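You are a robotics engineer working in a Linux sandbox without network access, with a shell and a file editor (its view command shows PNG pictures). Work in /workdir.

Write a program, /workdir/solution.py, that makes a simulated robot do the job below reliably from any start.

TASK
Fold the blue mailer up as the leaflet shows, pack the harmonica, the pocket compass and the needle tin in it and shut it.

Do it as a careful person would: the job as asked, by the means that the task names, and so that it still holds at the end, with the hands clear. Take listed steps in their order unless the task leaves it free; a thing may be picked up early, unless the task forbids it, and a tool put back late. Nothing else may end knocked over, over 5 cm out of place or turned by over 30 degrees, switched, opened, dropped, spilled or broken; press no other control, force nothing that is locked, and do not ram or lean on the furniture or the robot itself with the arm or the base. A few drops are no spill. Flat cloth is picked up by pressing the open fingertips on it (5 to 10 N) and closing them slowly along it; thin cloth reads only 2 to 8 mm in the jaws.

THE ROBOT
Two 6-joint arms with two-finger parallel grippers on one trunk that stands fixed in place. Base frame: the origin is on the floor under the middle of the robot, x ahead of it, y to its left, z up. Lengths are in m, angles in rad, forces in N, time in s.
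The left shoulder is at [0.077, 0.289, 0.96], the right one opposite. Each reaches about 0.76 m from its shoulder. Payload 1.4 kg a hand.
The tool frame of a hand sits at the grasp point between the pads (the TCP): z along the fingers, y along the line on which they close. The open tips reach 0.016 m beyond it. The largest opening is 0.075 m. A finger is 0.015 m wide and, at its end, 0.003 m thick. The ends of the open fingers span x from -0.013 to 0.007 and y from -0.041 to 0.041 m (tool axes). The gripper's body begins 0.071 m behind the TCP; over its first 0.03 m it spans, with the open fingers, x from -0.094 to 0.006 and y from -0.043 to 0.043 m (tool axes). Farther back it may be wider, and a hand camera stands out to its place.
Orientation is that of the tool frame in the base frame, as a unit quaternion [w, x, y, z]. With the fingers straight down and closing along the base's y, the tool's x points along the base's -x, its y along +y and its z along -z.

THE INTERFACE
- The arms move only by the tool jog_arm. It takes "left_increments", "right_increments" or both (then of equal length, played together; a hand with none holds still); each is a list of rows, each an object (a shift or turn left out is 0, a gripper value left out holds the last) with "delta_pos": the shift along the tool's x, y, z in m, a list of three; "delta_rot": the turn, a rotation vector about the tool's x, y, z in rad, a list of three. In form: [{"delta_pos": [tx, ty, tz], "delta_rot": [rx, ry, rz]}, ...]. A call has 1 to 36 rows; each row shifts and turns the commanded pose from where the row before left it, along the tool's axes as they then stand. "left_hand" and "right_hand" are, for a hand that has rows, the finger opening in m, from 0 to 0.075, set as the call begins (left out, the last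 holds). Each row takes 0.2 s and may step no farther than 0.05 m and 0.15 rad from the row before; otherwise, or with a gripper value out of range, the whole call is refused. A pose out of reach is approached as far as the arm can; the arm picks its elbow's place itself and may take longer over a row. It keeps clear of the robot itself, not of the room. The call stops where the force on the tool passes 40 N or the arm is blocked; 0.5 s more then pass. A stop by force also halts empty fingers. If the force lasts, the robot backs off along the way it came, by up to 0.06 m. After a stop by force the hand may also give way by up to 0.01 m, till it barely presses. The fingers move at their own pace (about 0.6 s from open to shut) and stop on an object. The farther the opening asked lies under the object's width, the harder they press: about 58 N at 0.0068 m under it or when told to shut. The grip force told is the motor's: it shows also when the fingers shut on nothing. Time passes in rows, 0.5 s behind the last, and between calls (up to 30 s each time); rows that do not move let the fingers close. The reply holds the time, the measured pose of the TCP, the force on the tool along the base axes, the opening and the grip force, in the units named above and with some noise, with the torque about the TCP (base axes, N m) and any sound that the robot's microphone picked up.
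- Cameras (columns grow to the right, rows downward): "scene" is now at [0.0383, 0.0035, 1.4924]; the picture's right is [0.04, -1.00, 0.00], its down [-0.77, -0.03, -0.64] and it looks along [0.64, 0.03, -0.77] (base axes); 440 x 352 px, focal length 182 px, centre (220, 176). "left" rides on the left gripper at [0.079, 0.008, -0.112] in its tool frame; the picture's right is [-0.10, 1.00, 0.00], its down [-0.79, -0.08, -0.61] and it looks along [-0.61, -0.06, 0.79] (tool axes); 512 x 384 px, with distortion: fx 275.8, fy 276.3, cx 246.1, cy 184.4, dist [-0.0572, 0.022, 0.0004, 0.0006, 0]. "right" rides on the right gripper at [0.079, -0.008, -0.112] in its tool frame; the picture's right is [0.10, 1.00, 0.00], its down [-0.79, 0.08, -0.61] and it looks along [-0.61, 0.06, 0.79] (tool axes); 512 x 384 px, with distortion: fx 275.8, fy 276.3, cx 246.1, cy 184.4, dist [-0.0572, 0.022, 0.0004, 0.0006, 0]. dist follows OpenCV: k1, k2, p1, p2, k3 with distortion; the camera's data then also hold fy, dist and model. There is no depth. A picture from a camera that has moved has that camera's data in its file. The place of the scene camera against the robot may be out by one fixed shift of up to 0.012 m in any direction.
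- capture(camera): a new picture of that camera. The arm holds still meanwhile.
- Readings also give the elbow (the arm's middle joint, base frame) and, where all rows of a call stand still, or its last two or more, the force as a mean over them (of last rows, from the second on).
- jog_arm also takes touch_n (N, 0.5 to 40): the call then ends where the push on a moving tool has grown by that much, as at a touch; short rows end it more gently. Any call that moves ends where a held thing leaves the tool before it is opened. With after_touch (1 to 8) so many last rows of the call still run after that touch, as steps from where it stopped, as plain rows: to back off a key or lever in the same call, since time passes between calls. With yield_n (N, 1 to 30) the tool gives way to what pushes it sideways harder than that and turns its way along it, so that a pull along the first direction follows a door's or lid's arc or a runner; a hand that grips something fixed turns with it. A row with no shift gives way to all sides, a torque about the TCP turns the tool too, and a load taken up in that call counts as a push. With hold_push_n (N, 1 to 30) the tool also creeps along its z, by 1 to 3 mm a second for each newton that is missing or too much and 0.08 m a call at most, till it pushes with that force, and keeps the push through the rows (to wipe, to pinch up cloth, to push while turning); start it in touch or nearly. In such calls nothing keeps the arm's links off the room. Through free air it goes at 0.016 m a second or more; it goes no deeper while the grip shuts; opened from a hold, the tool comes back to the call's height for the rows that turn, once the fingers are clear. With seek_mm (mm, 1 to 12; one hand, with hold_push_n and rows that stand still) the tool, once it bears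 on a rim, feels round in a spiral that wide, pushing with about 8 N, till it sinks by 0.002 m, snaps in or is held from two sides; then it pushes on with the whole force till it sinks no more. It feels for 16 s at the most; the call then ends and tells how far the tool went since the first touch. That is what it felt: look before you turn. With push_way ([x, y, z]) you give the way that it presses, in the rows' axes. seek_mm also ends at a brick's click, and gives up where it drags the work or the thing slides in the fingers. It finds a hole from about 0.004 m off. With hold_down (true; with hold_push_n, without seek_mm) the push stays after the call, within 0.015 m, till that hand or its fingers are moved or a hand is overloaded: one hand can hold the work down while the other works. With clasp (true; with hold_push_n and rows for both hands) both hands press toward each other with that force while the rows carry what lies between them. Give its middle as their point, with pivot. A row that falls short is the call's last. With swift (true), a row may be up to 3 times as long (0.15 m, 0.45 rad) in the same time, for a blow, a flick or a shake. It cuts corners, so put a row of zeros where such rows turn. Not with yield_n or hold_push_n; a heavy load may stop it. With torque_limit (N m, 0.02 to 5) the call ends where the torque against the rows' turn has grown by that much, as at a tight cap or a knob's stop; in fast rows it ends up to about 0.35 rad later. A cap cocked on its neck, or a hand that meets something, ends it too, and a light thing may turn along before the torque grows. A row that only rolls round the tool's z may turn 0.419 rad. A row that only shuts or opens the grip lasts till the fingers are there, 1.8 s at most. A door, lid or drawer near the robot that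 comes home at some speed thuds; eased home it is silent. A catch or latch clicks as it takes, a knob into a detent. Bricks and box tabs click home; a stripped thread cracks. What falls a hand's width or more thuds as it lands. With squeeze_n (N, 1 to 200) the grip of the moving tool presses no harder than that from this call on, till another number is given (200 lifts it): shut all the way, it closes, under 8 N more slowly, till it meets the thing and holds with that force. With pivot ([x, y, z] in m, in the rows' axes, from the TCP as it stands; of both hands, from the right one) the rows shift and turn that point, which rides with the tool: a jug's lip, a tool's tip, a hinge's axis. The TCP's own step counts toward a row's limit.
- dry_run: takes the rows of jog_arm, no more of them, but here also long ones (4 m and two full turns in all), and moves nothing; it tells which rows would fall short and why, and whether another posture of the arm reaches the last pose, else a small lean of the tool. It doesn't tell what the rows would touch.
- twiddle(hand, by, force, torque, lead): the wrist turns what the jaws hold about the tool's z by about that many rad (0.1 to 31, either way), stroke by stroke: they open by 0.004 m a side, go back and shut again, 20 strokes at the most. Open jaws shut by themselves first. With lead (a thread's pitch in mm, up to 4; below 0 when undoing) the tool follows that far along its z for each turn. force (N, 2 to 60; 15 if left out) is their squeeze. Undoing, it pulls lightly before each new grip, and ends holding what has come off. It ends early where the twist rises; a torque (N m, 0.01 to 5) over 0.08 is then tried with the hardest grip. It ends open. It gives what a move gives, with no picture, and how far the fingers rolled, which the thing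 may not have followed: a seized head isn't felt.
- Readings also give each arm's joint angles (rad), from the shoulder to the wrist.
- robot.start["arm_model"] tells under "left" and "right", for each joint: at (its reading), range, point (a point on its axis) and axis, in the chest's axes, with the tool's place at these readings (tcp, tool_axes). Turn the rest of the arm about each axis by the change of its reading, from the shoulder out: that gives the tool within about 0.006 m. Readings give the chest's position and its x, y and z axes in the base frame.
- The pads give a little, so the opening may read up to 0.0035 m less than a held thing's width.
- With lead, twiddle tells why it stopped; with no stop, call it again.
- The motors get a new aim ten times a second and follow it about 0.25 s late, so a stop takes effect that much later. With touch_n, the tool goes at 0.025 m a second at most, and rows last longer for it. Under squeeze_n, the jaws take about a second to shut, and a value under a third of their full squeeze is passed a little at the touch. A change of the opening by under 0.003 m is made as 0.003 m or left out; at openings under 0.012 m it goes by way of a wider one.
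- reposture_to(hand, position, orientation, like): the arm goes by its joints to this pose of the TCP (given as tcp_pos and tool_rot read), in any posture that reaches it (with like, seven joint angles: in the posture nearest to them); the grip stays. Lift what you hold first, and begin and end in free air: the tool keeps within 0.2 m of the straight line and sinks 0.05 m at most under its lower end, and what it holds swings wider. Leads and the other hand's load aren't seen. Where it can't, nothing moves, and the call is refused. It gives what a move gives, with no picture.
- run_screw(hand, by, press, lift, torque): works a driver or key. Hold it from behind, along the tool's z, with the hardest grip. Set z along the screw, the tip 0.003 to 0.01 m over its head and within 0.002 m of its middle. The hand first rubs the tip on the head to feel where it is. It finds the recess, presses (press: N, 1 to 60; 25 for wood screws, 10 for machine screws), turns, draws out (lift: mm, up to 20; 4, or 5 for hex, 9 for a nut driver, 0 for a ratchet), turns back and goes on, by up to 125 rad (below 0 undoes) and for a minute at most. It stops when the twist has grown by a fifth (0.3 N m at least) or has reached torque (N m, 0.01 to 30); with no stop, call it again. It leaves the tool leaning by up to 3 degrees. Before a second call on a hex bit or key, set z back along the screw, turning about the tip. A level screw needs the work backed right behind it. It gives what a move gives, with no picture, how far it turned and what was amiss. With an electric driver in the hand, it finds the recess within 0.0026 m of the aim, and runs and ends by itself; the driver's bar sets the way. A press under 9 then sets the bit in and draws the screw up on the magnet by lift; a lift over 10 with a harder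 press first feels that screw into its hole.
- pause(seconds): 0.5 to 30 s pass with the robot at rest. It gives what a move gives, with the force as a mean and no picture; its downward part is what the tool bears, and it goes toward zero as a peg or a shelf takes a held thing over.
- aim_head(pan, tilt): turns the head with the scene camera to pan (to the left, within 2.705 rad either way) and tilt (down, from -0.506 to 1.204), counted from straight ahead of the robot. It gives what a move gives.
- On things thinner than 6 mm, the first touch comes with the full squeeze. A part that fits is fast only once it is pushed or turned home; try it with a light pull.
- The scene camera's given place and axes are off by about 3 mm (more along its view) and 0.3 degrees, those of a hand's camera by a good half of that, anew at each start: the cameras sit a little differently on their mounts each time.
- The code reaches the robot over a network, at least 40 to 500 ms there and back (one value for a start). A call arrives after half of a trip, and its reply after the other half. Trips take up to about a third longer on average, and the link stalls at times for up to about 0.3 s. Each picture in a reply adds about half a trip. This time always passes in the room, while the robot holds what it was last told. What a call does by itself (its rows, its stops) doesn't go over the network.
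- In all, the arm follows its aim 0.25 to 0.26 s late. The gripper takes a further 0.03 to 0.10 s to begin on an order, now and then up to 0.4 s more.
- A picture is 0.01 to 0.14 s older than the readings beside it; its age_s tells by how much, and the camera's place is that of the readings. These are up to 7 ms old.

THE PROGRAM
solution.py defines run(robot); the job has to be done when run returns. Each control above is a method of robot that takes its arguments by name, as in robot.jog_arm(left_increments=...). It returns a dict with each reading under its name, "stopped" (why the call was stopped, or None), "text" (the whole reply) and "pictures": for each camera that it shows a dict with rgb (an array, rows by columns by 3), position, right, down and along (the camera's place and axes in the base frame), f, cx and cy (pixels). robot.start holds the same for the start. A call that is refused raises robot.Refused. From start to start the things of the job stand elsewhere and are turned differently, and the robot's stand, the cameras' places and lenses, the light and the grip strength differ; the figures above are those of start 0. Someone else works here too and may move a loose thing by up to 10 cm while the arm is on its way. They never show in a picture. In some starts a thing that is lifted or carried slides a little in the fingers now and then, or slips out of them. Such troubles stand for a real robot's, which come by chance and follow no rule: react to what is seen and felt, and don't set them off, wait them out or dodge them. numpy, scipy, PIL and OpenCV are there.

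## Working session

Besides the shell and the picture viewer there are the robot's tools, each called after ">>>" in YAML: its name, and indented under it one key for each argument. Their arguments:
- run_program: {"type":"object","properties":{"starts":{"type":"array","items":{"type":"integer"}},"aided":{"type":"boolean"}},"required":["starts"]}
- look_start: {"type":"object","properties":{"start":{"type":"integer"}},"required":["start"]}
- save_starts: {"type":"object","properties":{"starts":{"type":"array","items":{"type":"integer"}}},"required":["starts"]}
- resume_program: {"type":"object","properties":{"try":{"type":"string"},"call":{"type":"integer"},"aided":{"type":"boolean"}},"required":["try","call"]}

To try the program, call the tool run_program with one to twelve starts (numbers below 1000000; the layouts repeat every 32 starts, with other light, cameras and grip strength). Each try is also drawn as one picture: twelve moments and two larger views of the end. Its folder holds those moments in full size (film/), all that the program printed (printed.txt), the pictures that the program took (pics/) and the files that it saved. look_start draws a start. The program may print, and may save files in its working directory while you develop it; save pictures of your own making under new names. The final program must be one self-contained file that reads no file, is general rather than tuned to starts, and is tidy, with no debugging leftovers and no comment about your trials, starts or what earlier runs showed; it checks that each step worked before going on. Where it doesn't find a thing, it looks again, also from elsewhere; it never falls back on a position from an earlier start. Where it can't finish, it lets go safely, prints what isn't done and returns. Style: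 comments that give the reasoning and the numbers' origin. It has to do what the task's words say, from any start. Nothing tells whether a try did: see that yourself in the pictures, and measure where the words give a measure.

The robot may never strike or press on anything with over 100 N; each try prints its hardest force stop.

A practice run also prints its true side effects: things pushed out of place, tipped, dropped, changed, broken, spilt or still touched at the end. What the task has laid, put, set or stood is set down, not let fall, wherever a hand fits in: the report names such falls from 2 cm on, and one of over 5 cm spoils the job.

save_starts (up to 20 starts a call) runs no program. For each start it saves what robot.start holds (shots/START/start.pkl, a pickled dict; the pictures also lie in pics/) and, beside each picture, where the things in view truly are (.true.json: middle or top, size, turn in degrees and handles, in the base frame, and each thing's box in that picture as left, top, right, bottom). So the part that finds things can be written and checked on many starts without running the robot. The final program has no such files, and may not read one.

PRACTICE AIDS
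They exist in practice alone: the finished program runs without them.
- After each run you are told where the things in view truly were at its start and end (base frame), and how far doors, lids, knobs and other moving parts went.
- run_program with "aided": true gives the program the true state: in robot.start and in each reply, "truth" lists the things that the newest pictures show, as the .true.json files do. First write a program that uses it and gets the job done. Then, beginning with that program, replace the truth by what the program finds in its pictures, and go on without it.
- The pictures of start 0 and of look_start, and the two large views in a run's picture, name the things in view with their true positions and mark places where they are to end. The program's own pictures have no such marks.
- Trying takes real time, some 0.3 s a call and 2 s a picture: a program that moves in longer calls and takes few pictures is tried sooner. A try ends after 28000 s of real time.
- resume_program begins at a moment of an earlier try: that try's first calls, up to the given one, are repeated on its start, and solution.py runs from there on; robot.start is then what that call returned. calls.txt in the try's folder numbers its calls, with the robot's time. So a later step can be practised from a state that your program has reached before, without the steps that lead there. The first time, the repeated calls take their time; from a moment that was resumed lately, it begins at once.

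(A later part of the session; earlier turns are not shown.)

```bash
cd /workdir; cat dev/a_base.py dev/b_arm.py
```

```text
"""Fold the blue roll-end mailer as the leaflet shows, pack three things in it and shut it.

The order is the leaflet's: back and front wall up, the four ears in, each side rolled over its ears until its tab
clicks into the floor, the things in, the lid's wings and tuck flap bent, the lid shut. Three facts shape the work:

- The hands truly lie millimetres and degrees from where they are read. The flat blank has a known outline, so it
  first serves as a pattern to calibrate the joints and the cameras.
- The joints are soft and have friction, and the force reading is too rough for card. So each command is the aim, plus
  a lead that crosses the friction, plus the deflection that gives the wanted push.
- Folded card springs back. Each crease is bent well beyond its right angle, held there, and then measured by fitting
  a hinged model of the blank to the pictures.

The base frame and the joints are in m and rad. The mailer's drawing and points of the tool are in mm; folds, yaws,
leans and pitches are in degrees.
"""
import contextlib
import copy
import functools
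import itertools
import re

import cv2
import numpy as np
from scipy.ndimage import map_coordinates
from scipy.spatial import cKDTree
from scipy.spatial.transform import Rotation

MM = 0.001
DEG = np.pi / 180
UP = np.array([0.0, 0.0, 1.0])
DOWN = np.diag([-1.0, 1.0, -1.0])   # fingers down, the hand's camera toward the robot
TABLE = 0.74                        # height of the table's top


class Trouble(Exception):
    """A step has failed."""


# ======================================================================================================== geometry

def turn(axis, angle):
    """Rotation matrix about a unit axis (Rodrigues)."""
    x, y, z = axis
    k = np.array([[0, -z, y], [z, 0, -x], [-y, x, 0]])
    return np.eye(3) + np.sin(angle) * k + (1 - np.cos(angle)) * k @ k


def rot_x(deg):
    return turn((1, 0, 0), deg * DEG)


def rot_y(deg):
    return turn((0, 1, 0), deg * DEG)


def rot_z(deg):
    return turn((0, 0, 1), deg * DEG)


def rot_of(vec):
    angle = np.linalg.norm(vec)
    return turn(vec / angle, angle) if angle > 1e-12 else np.eye(3)


def vec_of(rot):
    if np.trace(rot) > 2.9999:   # OpenCV rounds very small turns to none
        return np.array([rot[2, 1] - rot[1, 2], rot[0, 2] - rot[2, 0], rot[1, 0] - rot[0, 1]]) / 2
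    return cv2.Rodrigues(np.ascontiguousarray(rot))[0].ravel()


def rot_of_quat(q):
    return Rotation.from_quat([q[1], q[2], q[3], q[0]]).as_matrix()


def unit(v):
    v = np.asarray(v, float)
    return v / np.linalg.norm(v, axis=-1, keepdims=True)


def six(v):
    """A shift or a force, filled up with a zero turn or torque where it has none."""
    return np.r_[v, np.zeros(6 - len(v))]


def wrap(deg):
    return (deg + 180) % 360 - 180


def cross(a, b):
    """As np.cross, which is slow on small arrays."""
    return a[..., [1, 2, 0]] * b[..., [2, 0, 1]] - a[..., [2, 0, 1]] * b[..., [1, 2, 0]]


# ======================================================================================================== the arms

class Chain:
    """Kinematics of one arm from robot.start['arm_model']."""
    MOVING = [0, 1, 3, 4, 5, 6]   # the third of the seven listed joints has no range

    def __init__(self, start, hand):
        model = start['arm_model'][hand]
        chest = np.array(start['chest position'])
        self.at = np.array(model['at'])[self.MOVING]
        self.low, self.high = np.array(model['range'])[self.MOVING].T
        self.point = np.array(model['point'])[self.MOVING] + chest
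        self.axis = unit(np.array(model['axis'])[self.MOVING])
        self.tcp = np.array(model['tcp']) + chest
        self.rot = Rotation.from_matrix(np.array(model['tool_axes']).T).as_matrix()

    def corrected(self, error):
        """The same arm with its joints' zeros off by error[:6], its foot shifted by [6:9] and tilted by [9:]."""
        twin, tilt, foot = copy.copy(self), rot_of(error[9:]), self.point[0]
        twin.at = self.at - error[:6]
        twin.point, twin.tcp = ((p - foot) @ tilt.T + foot + error[6:9] for p in (self.point, self.tcp))
        twin.axis, twin.rot = self.axis @ tilt.T, tilt @ self.rot
        return twin

    def links(self, q):
        """The tool's place and axes, and each joint's point and axis."""
        rot, shift, points, axes = np.eye(3), np.zeros(3), [], []
        for point, axis, angle in zip(self.point, self.axis, q - self.at):
            points.append(rot @ point + shift)
            axes.append(rot @ axis)
            step = turn(axis, angle)
            shift = shift + rot @ (point - step @ point)
            rot = rot @ step
        return rot @ self.tcp + shift, rot @ self.rot, np.array(points), np.array(axes)

    def pose(self, q):
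        return self.links(q)[:2]

    def jacobian(self, q, tip=np.zeros(3)):
        """How a point of the tool shifts, and the tool turns, with each joint."""
        pos, rot, points, axes = self.links(q)
        return np.vstack([cross(axes, pos + rot @ tip - points).T, axes.T])

    def solve(self, pos, rot, q, margin=0.0, rounds=30):
        """Joint angles for a pose, from q on, and the miss in m. A turn counts 0.2 m a rad, the hand's length."""
        for _ in range(rounds):
            p, r, points, axes = self.links(q)
            miss = np.r_[pos - p, 0.2 * vec_of(rot @ r.T)]
            if np.linalg.norm(miss) < 5e-5:
                break
            jac = np.vstack([cross(axes, p - points).T, 0.2 * axes.T])
            step = np.linalg.solve(jac.T @ jac + 5e-5 * np.eye(6), jac.T @ miss)
            step *= min(1.0, 0.5 / np.abs(step).max())
            q = np.clip(q + step, self.low + margin, self.high - margin)
        return q, np.linalg.norm(miss)

    def posture(self, pos, rot, margin=0.0):
        """As solve, but from scratch: elbow up, and the arm turned toward where the model's wrist has to be."""
        wrist = pos + rot @ np.array([-0.044, 0.0, -0.166]) - self.point[0]
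        q = np.array([np.arctan2(wrist[1], wrist[0]) * self.axis[0, 2], 0.6, 1.7, 0.7, np.pi / 2, 0.0])
        _, r, _, axes = self.links(q)
        q[5] = np.clip(vec_of(rot @ r.T) @ axes[5], self.low[5], self.high[5])
        return self.solve(pos, rot, q, margin)


@functools.lru_cache(64)
def hand_balls(opening, side):
    """The hand as balls (x, y, z, radius in m, tool axes): fingers, slide, motors, and the camera on its rod.
    The sizes are those of the robot's description, filled in from what each hand's camera shows of the other."""
    finger = ((1, 11, 3), (-2, 2, 5), (-12, -6, 4), (-2, -12, 7), (-24, -17, 6), (-4, -28, 9), (-20, -32, 9),
              (-38, -33, 8), (-5, -48, 11), (-28, -50, 11), (-50, -50, 11), (-70, -54, 11), (-85, -58, 10))
    balls, half = [], opening / MM / 2
    for y in (-1, 1):
        balls += [(x, y * (half + r * 0.9), z, r) for x, z, r in finger]
        balls += [(-4, y * (half + 19), -59, 9)] + [(x, 32 * y, -76, 15) for x in (-16, -44, -72)]
    balls += [(-12, 0, -76, 16), (-76, 0, -76, 16)] + [(-44, 0, z, 32) for z in (-95, -125, -155, -185)]
    balls += [(x, 6 * side, -122, 8) for x in (0, 20, 40, 60)] + [(89, 9 * side, -125, 23)]
    return np.array(balls) * MM


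def room_between(a, b):
    return (np.linalg.norm(a[:, None, :3] - b[None, :, :3], axis=2) - a[:, None, 3] - b[None, :, 3]).min()


NO_LOAD = np.zeros((0, 4))
NO_PUSH = np.zeros(6)


class Arm:
    """One arm: where it is (q), where it should be (q_aim), and what it is told so that it gets there (q_told)."""
    # From how the joints' readings trail their commands: under a load (N m / rad), in free air, and on reversing.
    STIFFNESS = np.array([80.0, 80.0, 80.0, 10.0, 10.0, 10.0])
    FRICTION = np.array([0.25, 1.25, 0.7, 0.6, 0.6, 0.55]) * DEG
    PLAY = np.array([0.13, 0.05, 0.0, 0.02, 0.05, 0.08]) * DEG

    def __init__(self, start, hand):
        self.hand = hand
        self.side = 1 if hand == 'left' else -1
        self.nominal = Chain(start, hand)
        self.correct(np.zeros(12))
        self.q_told = np.array(start[hand + '_joint angles'])[Chain.MOVING]
        self.read(start)
        self.band = np.array([-self.FRICTION, self.FRICTION])   # the lead at which each joint slides, either way
        self.opening = self.gap
        self.load = NO_LOAD                                     # what the hand carries, as balls in tool axes
        self.anchor()
        self.relax()

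    def correct(self, error):
        self.error, self.chain = error, self.nominal.corrected(error)

    def angles(self, pos, rot, near):
        """The links' angles from a pose as read: each trails its motor by the gear's play."""
        q = self.nominal.solve(pos, rot, near, rounds=4)[0]
        return q - self.PLAY * np.tanh((self.q_told - q) / (0.1 * DEG))

    def read(self, reply):
        self.read_pos = np.array(reply[self.hand + '_tcp_pos'])
        self.read_rot = rot_of_quat(reply[self.hand + '_tool_rot'])
        self.q = self.angles(self.read_pos, self.read_rot, np.array(reply[self.hand + '_joint angles'])[Chain.MOVING])
        self.gap = reply[self.hand + '_finger_gap']

    def anchor(self):
        """At the start and after a stop, the commanded pose is the measured one."""
        self.told = self.read_pos.copy(), self.read_rot.copy()
        self.q_told = self.q.copy()

    def relax(self):
        """Aim at where the arm is, and push no more."""
        self.q_aim = self.q.copy()
        self.lead = np.zeros(6)
        self.push = NO_PUSH
        self.tip = np.zeros(3)

    def pose(self, q=None, tip=np.zeros(3)):
        pos, rot = self.chain.pose(self.q if q is None else q)
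        return pos + rot @ tip, rot

    def lag(self):
        """Shift and turn that would take the working point from where it is to where it is aimed."""
        (pos, rot), (aim_pos, aim_rot) = self.pose(tip=self.tip), self.pose(self.q_aim, self.tip)
        return np.r_[aim_pos - pos, vec_of(aim_rot @ rot.T)]

    def lacking(self, *ways):
        """The further push along these ways (unit shifts or turns) that would make up the lag along them."""
        ways = np.array([six(way) for way in ways])
        jac = ways @ self.chain.jacobian(self.q, self.tip)
        return np.linalg.solve(jac / self.STIFFNESS @ jac.T, ways @ self.lag())

    def balls(self, q=None, opening=None, loaded=True):
        """The hand, wrist and forearm as balls in the base frame."""
        pos, rot, points, _ = self.chain.links(self.q_aim if q is None else q)
        hand = hand_balls(self.opening if opening is None else opening, self.side)
        hand = np.vstack([hand, self.load if loaded else NO_LOAD])
        hand[:, :3] = hand[:, :3] @ rot.T + pos
        links = [np.r_[points[4], 0.036], np.r_[points[3], 0.042]]
        links += [np.r_[points[3] + s * (points[2] - points[3]), 0.045] for s in (0.25, 0.5)]
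        return np.vstack([hand, links])

    def posture(self, pos, rot, tip=np.zeros(3), near=None):
        """Joint readings that put a point of the tool at a true pose."""
        tcp = pos - rot @ tip
        q, miss = self.chain.posture(tcp, rot) if near is None else self.chain.solve(tcp, rot, near)
        if miss > 2 * MM:
            raise Trouble('the %s hand cannot reach %s' % (self.hand, np.round(pos, 3)))
        return q

    def reaches(self, pos, rot, tip=(0, 0, 0)):
        """The posture for a pose, in a list; the list is empty where that is within 3 degrees of a joint's limit."""
        q, miss = self.chain.posture(pos - rot @ np.array(tip) * MM, rot, margin=3 * DEG)
        return [q] if miss < MM else []

    def between(self, postures):
        """Postures from one to the next, a row apart (well under a row's 0.05 m and 0.15 rad)."""
        path = []
        for a, b in zip(postures, postures[1:]):
            speeds = np.array([self.chain.jacobian(a + s * (b - a)) @ (b - a) for s in (0, 0.5, 1)])
            rows = (np.linalg.norm(speeds.reshape(3, 2, 3), axis=2) / (0.03, 0.11)).max()
            path += list(np.linspace(a, b, int(rows) + 2)[1:])
        return path

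    def cross_friction(self, within):
        """Give each joint that keeps the hand from its aim the lead at which it slides. One that has stuck with
        that lead already needs more."""
        miss, behind = self.q_aim - self.q, self.wanted() - self.q
        lever = np.linalg.norm(self.chain.jacobian(self.q, self.tip)[:3], axis=0) + 0.03
        for j in np.nonzero(np.abs(miss) * lever > 0.4 * within)[0]:
            way = int(miss[j] > 0)
            if (behind[j] - self.band[way, j]) * miss[j] > 0:
                self.band[way, j] = behind[j]
            self.lead[j] = self.band[way, j]

    def learn(self, before):
        """A joint that has just slid in free air rests at the edge of its friction: note how far that lags."""
        moved, lag = self.q - before, self.wanted() - self.q
        for j in np.nonzero(np.abs(moved) > 0.12 * DEG)[0]:
            self.band[int(moved[j] > 0), j] = lag[j]
        half = np.clip((self.band[1] - self.band[0]) / 2, 0.5 * self.FRICTION, 2 * self.FRICTION)
        self.band = self.band.mean(0) + np.array([-half, half])

    def wanted(self):
        """The angles to command: the aim, the lead, and what the joints give way under the push."""
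        torque = self.chain.jacobian(self.q_aim, self.tip).T @ self.push
        return np.clip(self.q_aim + self.lead + torque / self.STIFFNESS, self.chain.low + 0.01, self.chain.high - 0.01)

    def row(self):
        """The next row for jog_arm, cut to its limits of 0.05 m and 0.15 rad."""
        self.q_told = self.wanted()
        pos, rot = self.nominal.pose(self.q_told)
        old_pos, old_rot = self.told
        shift, spin = old_rot.T @ (pos - old_pos), vec_of(old_rot.T @ rot)
        part = min(1.0, 0.049 / max(np.linalg.norm(shift), 1e-9), 0.148 / max(np.linalg.norm(spin), 1e-9))
        shift, spin = shift * part, spin * part
        self.told = old_pos + old_rot @ shift, old_rot @ rot_of(spin)
        return {'delta_pos': shift.tolist(), 'delta_rot': spin.tolist()}

    def step(self, q, push, tip):
        """Aim at the next posture. The lead swings over to the side to which a joint now moves."""
        self.lead = np.clip(self.lead + 6 * (q - self.q_aim), *self.band)
        self.q_aim, self.push, self.tip = q, push, tip
        return self.row()


class Way:
    """A path for a point of the tool (mm, tool axes), with the push (N, N m) that it is to exert on the way.
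    Speeds are in m a row."""

    def __init__(self, arm, tip=(0, 0, 0)):
        self.arm, self.tip = arm, np.array(tip) * MM
        self.q, self.push = arm.q_aim, arm.push
        self.pos, self.rot = arm.pose(self.q, self.tip)
        self.steps = []

    def to(self, pos=None, rot=None, push=None, speed=0.03, rows=1):
        """Straight on to a pose and a push, in at least so many rows."""
        pos = self.pos if pos is None else np.asarray(pos, float)
        rot = self.rot if rot is None else rot
        push = self.push if push is None else six(push)
        shift, spin = pos - self.pos, vec_of(self.rot.T @ rot)
        rows = int(np.ceil(max(rows, np.linalg.norm(shift) / speed, np.linalg.norm(spin) / min(0.11, 10 * speed))))
        for s in np.arange(1, rows + 1) / rows:
            self.q = self.arm.posture(self.pos + s * shift, self.rot @ rot_of(s * spin), self.tip, self.q)
            self.steps.append((self.q, self.push + s * (push - self.push), self.tip))
        self.pos, self.rot, self.push = pos, rot, push
        return self

    def by(self, shift, **more):
        return self.to(self.pos + shift, **more)

    def stay(self, rows):
        self.steps += [(self.q, self.push, self.tip)] * rows
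        return self

    def through(self, postures):
        """Through free air by the joints, which can't run into a joint's limit on the way."""
        self.push = NO_PUSH
        self.steps += [(q, self.push, self.tip) for q in self.arm.between([self.q, *postures])]
        self.q = postures[-1]
        self.pos, self.rot = self.arm.pose(self.q, self.tip)
        return self


class Body:
    """Both arms; all moves go to the robot through here."""
    ROWS = 36   # the most that jog_arm takes in a call

    def __init__(self, robot):
        self.robot = robot
        self.left, self.right = self.arms = Arm(robot.start, 'left'), Arm(robot.start, 'right')
        self.heard = ''

    def other(self, arm):
        return self.right if arm is self.left else self.left

    def send(self, rows, openings=None, **options):
        """One call of jog_arm. Returns why it was stopped, or None."""
        args = {arm.hand + '_increments': its_rows for arm, its_rows in rows.items()}
        for arm, opening in (openings or {}).items():
            args[arm.hand + '_hand'] = arm.opening = float(opening)
        reply = self.robot.jog_arm(**args, **options)
        for arm in self.arms:
            arm.read(reply)
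        self.heard += ' '.join(re.findall(r'heard: .*', reply['text']))
        if 'out of reach' in reply['text']:
            for arm in rows:
                self.reset(arm, reply)
            raise Trouble('an arm could not follow its path')
        if reply['stopped']:
            for arm in self.arms:
                arm.anchor()
        return reply['stopped']

    def reset(self, arm, reply):
        """After a row has fallen short, the commanded pose is unknown: set it to the measured one."""
        with contextlib.suppress(self.robot.Refused):
            self.robot.reposture_to(hand=arm.hand, position=reply[arm.hand + '_tcp_pos'],
                                    orientation=reply[arm.hand + '_tool_rot'], like=reply[arm.hand + '_joint angles'])
        arm.anchor()

    def follow(self, *ways, openings=None, **options):
        """Play the ways together. One stop may be a mere jolt in the force reading: both arms then take up their
        aims again. A second one means that something is in the way."""
        count, first, jolts = max(len(way.steps) for way in ways), 0, 0
        while first < count:
            rows = {way.arm: [] for way in ways}
            for i in range(first, min(first + self.ROWS, count)):
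                for way in ways:
                    rows[way.arm].append(way.arm.step(*way.steps[min(i, len(way.steps) - 1)]))
                if room_between(self.left.balls(), self.right.balls()) < 0:
                    raise Trouble('the hands would meet')
            stopped = self.send(rows, openings, **options)
            if not stopped:
                first, openings = first + self.ROWS, None
                continue
            # Card that shifts between the jaws is told as lost, too; that only counts for a thing that is carried.
            jolts += 1 if 'held thing' not in stopped else 2 if any(len(way.arm.load) for way in ways) else 0.3
            if jolts > 1:
                for arm in self.arms:
                    arm.relax()
                raise Trouble(stopped)
            row = re.search(r'row (\d+)', stopped)
            first = min(count - 1, first + max(0, int(row.group(1)) - 2 if row else 0))
            for way in ways:
                way.arm.q_aim, way.arm.push, way.arm.tip = way.steps[min(first, len(way.steps) - 1)]
            self.send({arm: [arm.row() for _ in range(5)] for arm in self.arms})

    def rest(self, *arms, rows=1, opening=None, **options):
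        ways = [Way(arm, arm.tip / MM).stay(rows) for arm in arms]
        self.follow(*ways, openings=None if opening is None else dict.fromkeys(arms, opening), **options)

    def settle(self, *arms, within, rounds=4):
        """In free air: nudge each joint across its friction until the hand is where it was aimed."""
        self.rest(*arms)
        for _ in range(rounds):
            before = {arm: arm.q for arm in arms
                      if np.linalg.norm(arm.lag()[:3]) >= within or np.linalg.norm(arm.lag()[3:]) >= 1.2 * DEG}
            if not before:
                break
            for arm in before:
                arm.cross_friction(within)
            self.rest(*before, rows=2)
            for arm, q in before.items():
                arm.learn(q)
```

```bash
cd /workdir; cat dev/c_box.py dev/m_work.py
```

```text
# ====================================================================================================== the mailer

CARD = 3.0   # mm; the creases lie in the middle of this thickness
FRONT, BACK, LID, TUCK = 'front wall', 'back wall', 'lid', 'tuck flap'


class Panel:
    """A piece of the blank as it lies flat (mm): the piece that it hangs on, the way outward, and its outline.

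    The outline starts and ends on the crease. u runs from the front wall to the lid, v to the left, w up."""

    def __init__(self, name, parent, outward, outline):
        self.name, self.parent = name, parent
        self.outline = np.c_[np.array(outline, float), np.zeros(len(outline))]
        self.outward = np.array([*outward, 0.0])
        self.axis = cross(self.outward, UP)
        self.hinge = (self.outline[0] + self.outline[-1]) / 2 + UP * CARD / 2
        # For keeping the hands off it: points 6 mm apart. For drawing it: the rims of both faces.
        corners = self.outline[:, :2].astype(np.float32)
        grid = np.mgrid[-120:280:6, -222:222:6].reshape(2, -1).T.astype(float)
        grid = grid[((grid > corners.min(0)) & (grid < corners.max(0))).all(1)]
        points = [p for p in grid if cv2.pointPolygonTest(corners, tuple(p), False) > 0]
        for a, b in zip(corners, np.roll(corners, 1, axis=0)):
            points += list(np.linspace(a, b, int(np.linalg.norm(b - a) / 5) + 2))
        self.cloud = np.c_[points, np.full(len(points), CARD / 2)]
        rim = np.linspace(self.outline, np.roll(self.outline, -1, axis=0), 3, endpoint=False).reshape(-1, 3)
        self.slab = np.vstack([rim, rim + UP * CARD])


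def blank_panels():
    """The blank's cut and creases, as measured in pictures of it laid onto the table's plane."""
    def across_v(half):
        return half + [(u, -v) for u, v in half[::-1]]

    def across_u(half, side):
        return [(u, v * side) for u, v in half] + [(-u, v * side) for u, v in half[::-1]]

    panels = [
        Panel('floor', None, (1, 0), across_v([(-51.5, 88.3), (51.5, 88.3)])),
        Panel(FRONT, 'floor', (-1, 0), across_v([(-51.5, 85), (-114.3, 85), (-114.3, 11), (-105, 5)])),
        Panel(BACK, 'floor', (1, 0), across_v([(51.5, 85), (114.4, 85)])),
        Panel(LID, BACK, (1, 0), across_v([(114.4, 77), (214.1, 77)])),
        Panel(TUCK, LID, (1, 0), across_v([(214.1, 72.4), (250.9, 72.4), (259.8, 69.9), (266.8, 63.9), (271.2, 54.5)]))]
    ear = [(54.5, 85), (54.5, 129), (57.5, 132.4), (96.7, 132.5), (111, 107.7), (112.5, 85)]
    wing = [(116.5, 77), (117, 85), (124.7, 98.6), (135.3, 111.5), (148.6, 123.2), (160.7, 131.3), (189, 130.8),
            (207.9, 77)]
    for hand, side in (('left', 1), ('right', -1)):
        out = (0, side)
        panels += [
            Panel(hand + ' front ear', FRONT, out, [(-u, v * side) for u, v in ear]),
            Panel(hand + ' back ear', BACK, out, [(u, v * side) for u, v in ear]),
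            Panel(hand + ' outer wall', 'floor', out, across_u([(52.7, 88.3), (52.7, 151.3)], side)),
            Panel(hand + ' wall top', hand + ' outer wall', out, across_u([(48.8, 151.3), (48.8, 158.1)], side)),
            Panel(hand + ' inner wall', hand + ' wall top', out, across_u([(48.8, 158.1), (45.7, 219.6)], side)),
            Panel(hand + ' lid wing', LID, out, [(u, v * side) for u, v in wing])]
    return {panel.name: panel for panel in panels}


PANELS = blank_panels()
CREASES = list(PANELS)[1:]   # a crease goes by the name of the panel that hangs on it


def ears_of(hand):
    return [hand + ' front ear', hand + ' back ear']


def side_of(hand):
    return [hand + ' outer wall', hand + ' wall top', hand + ' inner wall']


def carries(crease, name):
    """Whether a panel moves when this crease folds."""
    return name is not None and (name == crease or carries(crease, PANELS[name].parent))


class Mailer:
    """Where the mailer's floor lies (m, degrees) and how far each crease is folded (degrees)."""

    def __init__(self, x, y, yaw, folds=None):
        self.x, self.y, self.yaw = x, y, yaw
        self.folds = {**dict.fromkeys(CREASES, 0.0), **(folds or {})}
        self.frames = {'floor': (rot_z(yaw), np.array([x, y, TABLE]))}

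    @classmethod
    def of(cls, state):
        return cls(*state[:3], dict(zip(CREASES, state[3:])))

    def state(self):
        return np.array([self.x, self.y, self.yaw, *self.folds.values()])

    def folded(self, folds):
        return Mailer(self.x, self.y, self.yaw, {**self.folds, **folds})

    def moved(self, x, y, yaw):
        return Mailer(x, y, yaw, self.folds)

    def sweep(self, creases, *keys, step):
        """The mailer as these creases go from each set of angles to the next, at most a step apart."""
        keys = np.array(keys, float)
        counts = np.ceil(np.abs(np.diff(keys, axis=0)).max(1) / step).clip(1).astype(int)
        angles = [np.linspace(a, b, count + 1)[1:] for a, b, count in zip(keys, keys[1:], counts)]
        return [self.folded(dict(zip(creases, row))) for row in np.vstack(angles)]

    def frame(self, name='floor'):
        """Turn and shift that take a panel from the flat drawing (in m) to the base frame."""
        if name not in self.frames:
            panel = PANELS[name]
            rot, shift = self.frame(panel.parent)
            fold = turn(panel.axis, self.folds[name] * DEG)
            self.frames[name] = rot @ fold, shift + rot @ (panel.hinge - fold @ panel.hinge) * MM
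        return self.frames[name]

    def point(self, flat, name='floor'):
        """Where a point of the drawing is that rides on this panel."""
        rot, shift = self.frame(name)
        return np.asarray(flat, float) * MM @ rot.T + shift

    def way(self, flat, name='floor'):
        """The same for a direction; its length stays."""
        return np.asarray(flat, float) @ self.frame(name)[0].T

    def local(self, point, name='floor'):
        rot, shift = self.frame(name)
        return (point - shift) @ rot / MM

    def cloud(self):
        return np.vstack([self.point(panel.cloud, name) for name, panel in PANELS.items()])


# ======================================================================================= getting about and looking

TIP = (0, 0, 14)      # between the fingers' ends (mm, tool axes)
FLEX = 0.2 * MM       # how far the fingertips give per newton without the joints' readings showing it
PLATE = 0.153, 0.93   # x and z of the upper front edge of the plate that the arms stand on
WIDE_OPEN = 0.075
FULL_SQUEEZE = 200    # lifts the limit on the grip


class Finger:
    """A point of a hand (mm, tool axes) that pushes card along stations: (point, orientation, push, ways of lagging).
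    It keeps the further push that was needed along each of these ways, between the least and the most given for it."""

    def __init__(self, arm, tip, most, least=None):
        self.arm, self.tip, self.most = arm, tip, np.array(most, float)
        self.least = -self.most if least is None else np.array(least, float)
        self.extra = np.zeros(len(most))

    def way(self, stations):
        way = Way(self.arm, self.tip)
        for point, rot, push, ways in stations:
            push = six(push) + self.extra @ [six(w) for w in ways]
            way.to(point + FLEX * push[:3], rot, push=push)
        return way

    def make_up(self, ways):
        wanted = self.extra + 0.8 * self.arm.lacking(*ways)
        if ((wanted < self.least) | (wanted > self.most)).any():   # a push that can't grow mustn't be counted on
            wanted = self.extra + 0.8 * np.array([self.arm.lacking(way)[0] for way in ways])
        self.extra = np.clip(wanted, self.least, self.most)


class Worker:
    """The robot at the table: what it knows of the scene, how it looks, and how it gets about."""
    # Poses (x, y, z, yaw, pitch, lean) of the left hand, mirrored for the right, for a blank around x = 0.47.
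    # They turn each joint over the range that the folding uses, so that the calibration holds there.
    CALIBRATION = ((0.32, 0.14, 0.93, -35, 0, 0), (0.26, 0.05, 0.88, -15, 10, 0), (0.30, 0.0, 0.90, 0, 20, 25),
                   (0.42, 0.16, 0.90, -80, 10, 0), (0.46, 0.14, 0.90, -100, 0, -15), (0.40, 0.14, 0.84, -90, 45, 0),
                   (0.36, 0.20, 0.84, -60, 25, 0), (0.36, 0.0, 0.84, 0, 10, 45), (0.30, -0.05, 0.95, 20, 10, 30))
    # Views (x, y, z, yaw, pitch) from high up that together show the left half of the table.
    OVERVIEW = ((0.27, 0.30, 1.0, 12, -8), (0.42, 0.22, 1.0, -10, 12), (0.38, 0.32, 0.98, 18, 3))

    def __init__(self, robot):
        self.robot = robot
        self.body = Body(robot)
        self.left, self.right = self.arms = self.body.arms
        self.eyes = {None: Camera(robot.start, 'scene')}
        self.eyes.update({arm: Camera(robot.start, arm.hand, arm) for arm in self.arms})
        self.box = self.table = None
        self.things = things_to_pack()
        self.fast = set()   # creases that the folded sides hold

    def obstacles(self, but=None, lowest=0.0):
        """A tree of points on all that is known to stand higher than lowest; the origin keeps it from being empty."""
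        clouds = [thing.cloud() for thing in self.things if thing.pos is not None and thing is not but]
        clouds += ([self.table.cloud] if self.table else []) + ([self.box.cloud()] if self.box else [])
        return cKDTree(np.vstack([np.zeros((1, 3))] + [cloud[cloud[:, 2] > TABLE + lowest] for cloud in clouds]))

    @staticmethod
    def gaps(tree, balls):
        """How far balls are from these obstacles, and from the plate that the arms stand on."""
        plate = np.linalg.norm(np.maximum(balls[..., [0, 2]] - PLATE, 0), axis=-1)
        return np.minimum(tree.query(balls[..., :3], distance_upper_bound=0.09)[0], plate) - balls[..., 3]

    def travel(self, arm, pos, rot, tip=(0, 0, 0), opening=None):
        """Take a hand through free air to a pose. Where the direct way passes close by something, try detours
        that back out from the start and come in to the goal from above, from the side or from the robot."""
        tree, other, way = self.obstacles(), self.body.other(arm).balls(), Way(arm, tip)
        goal = arm.posture(pos, rot, way.tip)
        widest = max(arm.gap, opening or 0)
        ends, random = [(q, *arm.pose(q)) for q in (way.q, goal)], np.random.default_rng(0)

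        def judge(shifts):
            """Whether the way by these shifts from its two ends is blocked, its cost, the shifts and its postures."""
            postures = [arm.chain.solve(at + shift, axes, q, 0.05, rounds=6)[0]
                        for (q, at, axes), shift in zip(ends, shifts) if shift.any()] + [goal]
            balls = np.array([arm.balls(q, widest) for q in [way.q] + arm.between([way.q, *postures])])
            gaps = np.minimum(self.gaps(tree, balls), balls[..., 2] - balls[..., 3] - TABLE + 0.008)
            gaps = np.minimum(gaps.min(1), [room_between(b, other) - 0.008 for b in balls])
            # 30 mm are wanted, as the hand trails its aim; near the ends, only as much as can be won there.
            won = 0.006 * np.arange(len(gaps))
            lack = np.maximum(np.minimum(0.03, np.minimum(gaps[0] + won, gaps[-1] + won[::-1])) - gaps, 0)
            blocked = ((gaps <= 0.004) & (lack >= 0.004)).any()
            return blocked, lack.max() + 0.1 * lack.sum() + 1e-4 * len(gaps), shifts, postures

        def detour(axes, most):
            ways = [-axes[:, 2], UP, (0, arm.side, 0), (-1, 0, 0)]
            return unit(random.random(4) ** 3 @ ways) * random.uniform(0.03, most) * (random.random() < 0.8)

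        best = judge(np.zeros((2, 3)))
        for attempt in range(300):
            if not best[0] and best[1] < 0.007 + 2e-4 * attempt:   # the longer it takes, the less is asked
                break
            if attempt > 10 and attempt % 2:
                shifts = best[2] + random.normal(0, 0.03, (2, 3))
            else:
                shifts = np.array([detour(axes, min(0.3, 0.13 + 0.003 * attempt)) for _, _, axes in ends])
            best = min(best, judge(shifts), key=lambda judged: judged[:2])
        else:
            raise Trouble('the %s hand finds no free way' % arm.hand)
        self.body.follow(way.through(best[3]), openings=None if opening is None else {arm: opening})

    def aside(self, *arms):
        """Out of the head's view of the table's middle, with the hand's camera turned to it."""
        for arm in arms:
            pos = np.array([0.30, 0.33 * arm.side, 0.97])
            if np.linalg.norm(arm.pose(arm.q_aim)[0] - pos) > 0.005:
                self.travel(arm, pos, rot_z(-20 * arm.side) @ DOWN)

    def steer(self, finger, stations, chunk=2, astray=np.inf):
        """Take a finger along stations, making up for its lag after every few. Returns False once it is astray."""
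        for first in range(0, len(stations), chunk):
            part = stations[first:first + chunk]
            self.body.follow(finger.way(part))
            if np.linalg.norm(finger.arm.lag()[:3]) > astray:
                return False
            finger.make_up(part[-1][3])
        return True

    def ease(self, arm):
        """Stop pushing, where the hand now is."""
        self.body.follow(Way(arm, arm.tip / MM).by(-arm.lag()[:3], push=NO_PUSH, rows=2))

    def let_go(self, arm, opening=0.03, back=0.06):
        """Open the fingers and draw back along them."""
        self.ease(arm)
        self.body.rest(arm, rows=2, opening=opening, squeeze_n=FULL_SQUEEZE)
        way = Way(arm)
        self.body.follow(way.by(-back * way.rot[:, 2], speed=0.015))

    def hand(self, arm, lean=0.0, pitch=0.0):
        """A hand's orientation, square to the mailer: its wrist leans to its own side and pitches toward the robot."""
        return rot_z((self.box.yaw + 45) % 90 - 45) @ rot_x(-lean * arm.side) @ rot_y(-pitch) @ DOWN

    @staticmethod
    def bearing(arm, point):
        """Direction (degrees) and distance of a point from the arm's foot."""
        away = point[:2] - arm.chain.point[0, :2]
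        return np.arctan2(away[1], away[0]) / DEG, np.linalg.norm(away)

    def outreach(self, arm, point):
        """Fingers down with the camera toward the arm's foot, pitched as far as the arm's model needs to get there."""
        yaw, distance = self.bearing(arm, point)
        return rot_z(yaw) @ rot_y(-np.interp(distance, (0.40, 0.63, 0.72), (5, 42, 60))) @ DOWN

    def look(self, arm=None):
        camera = self.eyes[arm]
        return View(camera, self.robot.capture(camera=camera.name)['pictures'][camera.name], self.arms)

    def look_from(self, arm, pos, rot):
        self.travel(arm, np.array(pos), rot, opening=WIDE_OPEN)
        self.body.settle(arm, within=3 * MM, rounds=1)
        return self.look(arm)

    def look_over(self, arm):
        views = [self.look_from(arm, (x, y * arm.side, z), rot_z(yaw * arm.side) @ rot_y(-pitch) @ DOWN)
                 for x, y, z, yaw, pitch in self.OVERVIEW]
        self.aside(arm)
        return views

    def find_blank(self):
        """Look for the flat blank with the head, straight ahead and then to either side. Returns the view."""
        self.aside(*self.arms)
        for pan in (0.0, 0.35, -0.35):
            self.robot.aim_head(pan=pan, tilt=1.05)
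            view = self.look()
            box, share = search_flat(view, (0.43, 0.6 * pan), 0.3, np.arange(-180, 180, 4))
            if share >= 0.6:
                self.box = refine(box, [view], doubts_of(0.02, 5), box, (8, 6, 4), slack=0)
                return view
        raise Trouble('no flat blue blank is in sight')

    def survey(self):
        """Find the flat blank and calibrate the arms and the cameras on its outline. Returns the hands' views."""
        for camera in self.eyes.values():
            camera.error = np.zeros(6)
        for arm in self.arms:
            arm.correct(np.zeros(12))
        views, high = [self.find_blank()], []
        toward = (self.box.point((45, 0, 0)) - (0.47, 0, TABLE)) / 2
        for arm in self.arms:
            for x, y, z, yaw, pitch, lean in self.CALIBRATION:
                pos = np.array([x, y * arm.side, z]) + toward
                rot = rot_x(-lean * arm.side) @ rot_z(yaw * arm.side) @ rot_y(-pitch) @ DOWN
                if arm.reaches(pos, rot):
                    views.append(self.look_from(arm, pos, rot))
                    align(views[-1], self.box)
            high += self.look_over(arm)
        box = calibrate(self.box, views)
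        for view in high:   # these show too little of the blank to be aligned by themselves
            view.place()
            mark_edges(view, box, 6)
        self.box = calibrate(box, views + high)
        # A sound fit misses the marks by a tenth of a pixel or so; it is far worse if the blank was moved meanwhile.
        if np.median(np.abs(np.concatenate([view.miss for view in views[1:]]))) > 0.8:
            raise Trouble('the pictures of the blank do not agree')
        for arm in self.arms:
            tie_fingertips([view for view in views if view.camera.arm is arm])
        for view in views + high:
            view.place()
        return views[1:] + high

    def measure(self, loose=(), doubt=24, shift=5 * MM):
        """Fit the mailer anew to pictures by all three cameras. Loose creases may be far from where they are
        expected, other bent ones a few degrees. Where much wood shows in the mailer's place, search farther."""
        views, prior = [self.look(arm) for arm in self.eyes], self.box
        flat = {name for name in CREASES if prior.point(PANELS[name].outline, name)[:, 2].max() < TABLE + 0.001}
        creases = {name: 6 if prior.folds[name] > 10 else 3 for name in set(CREASES) - self.fast - flat}
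        doubts = doubts_of(shift, shift / (2.5 * MM), {**creases, **dict.fromkeys(loose, doubt)})
        self.box = refine(scan(prior, views, doubts), views, doubts, prior)
        wood, covered = sum(view.misfit(self.box) for view in views)
        if wood > (0.2 if FRONT in self.fast else 0.1) * covered and shift < 0.05:   # packed things look like wood
            self.box = prior
            self.measure(loose, doubt, shift=0.05)
```

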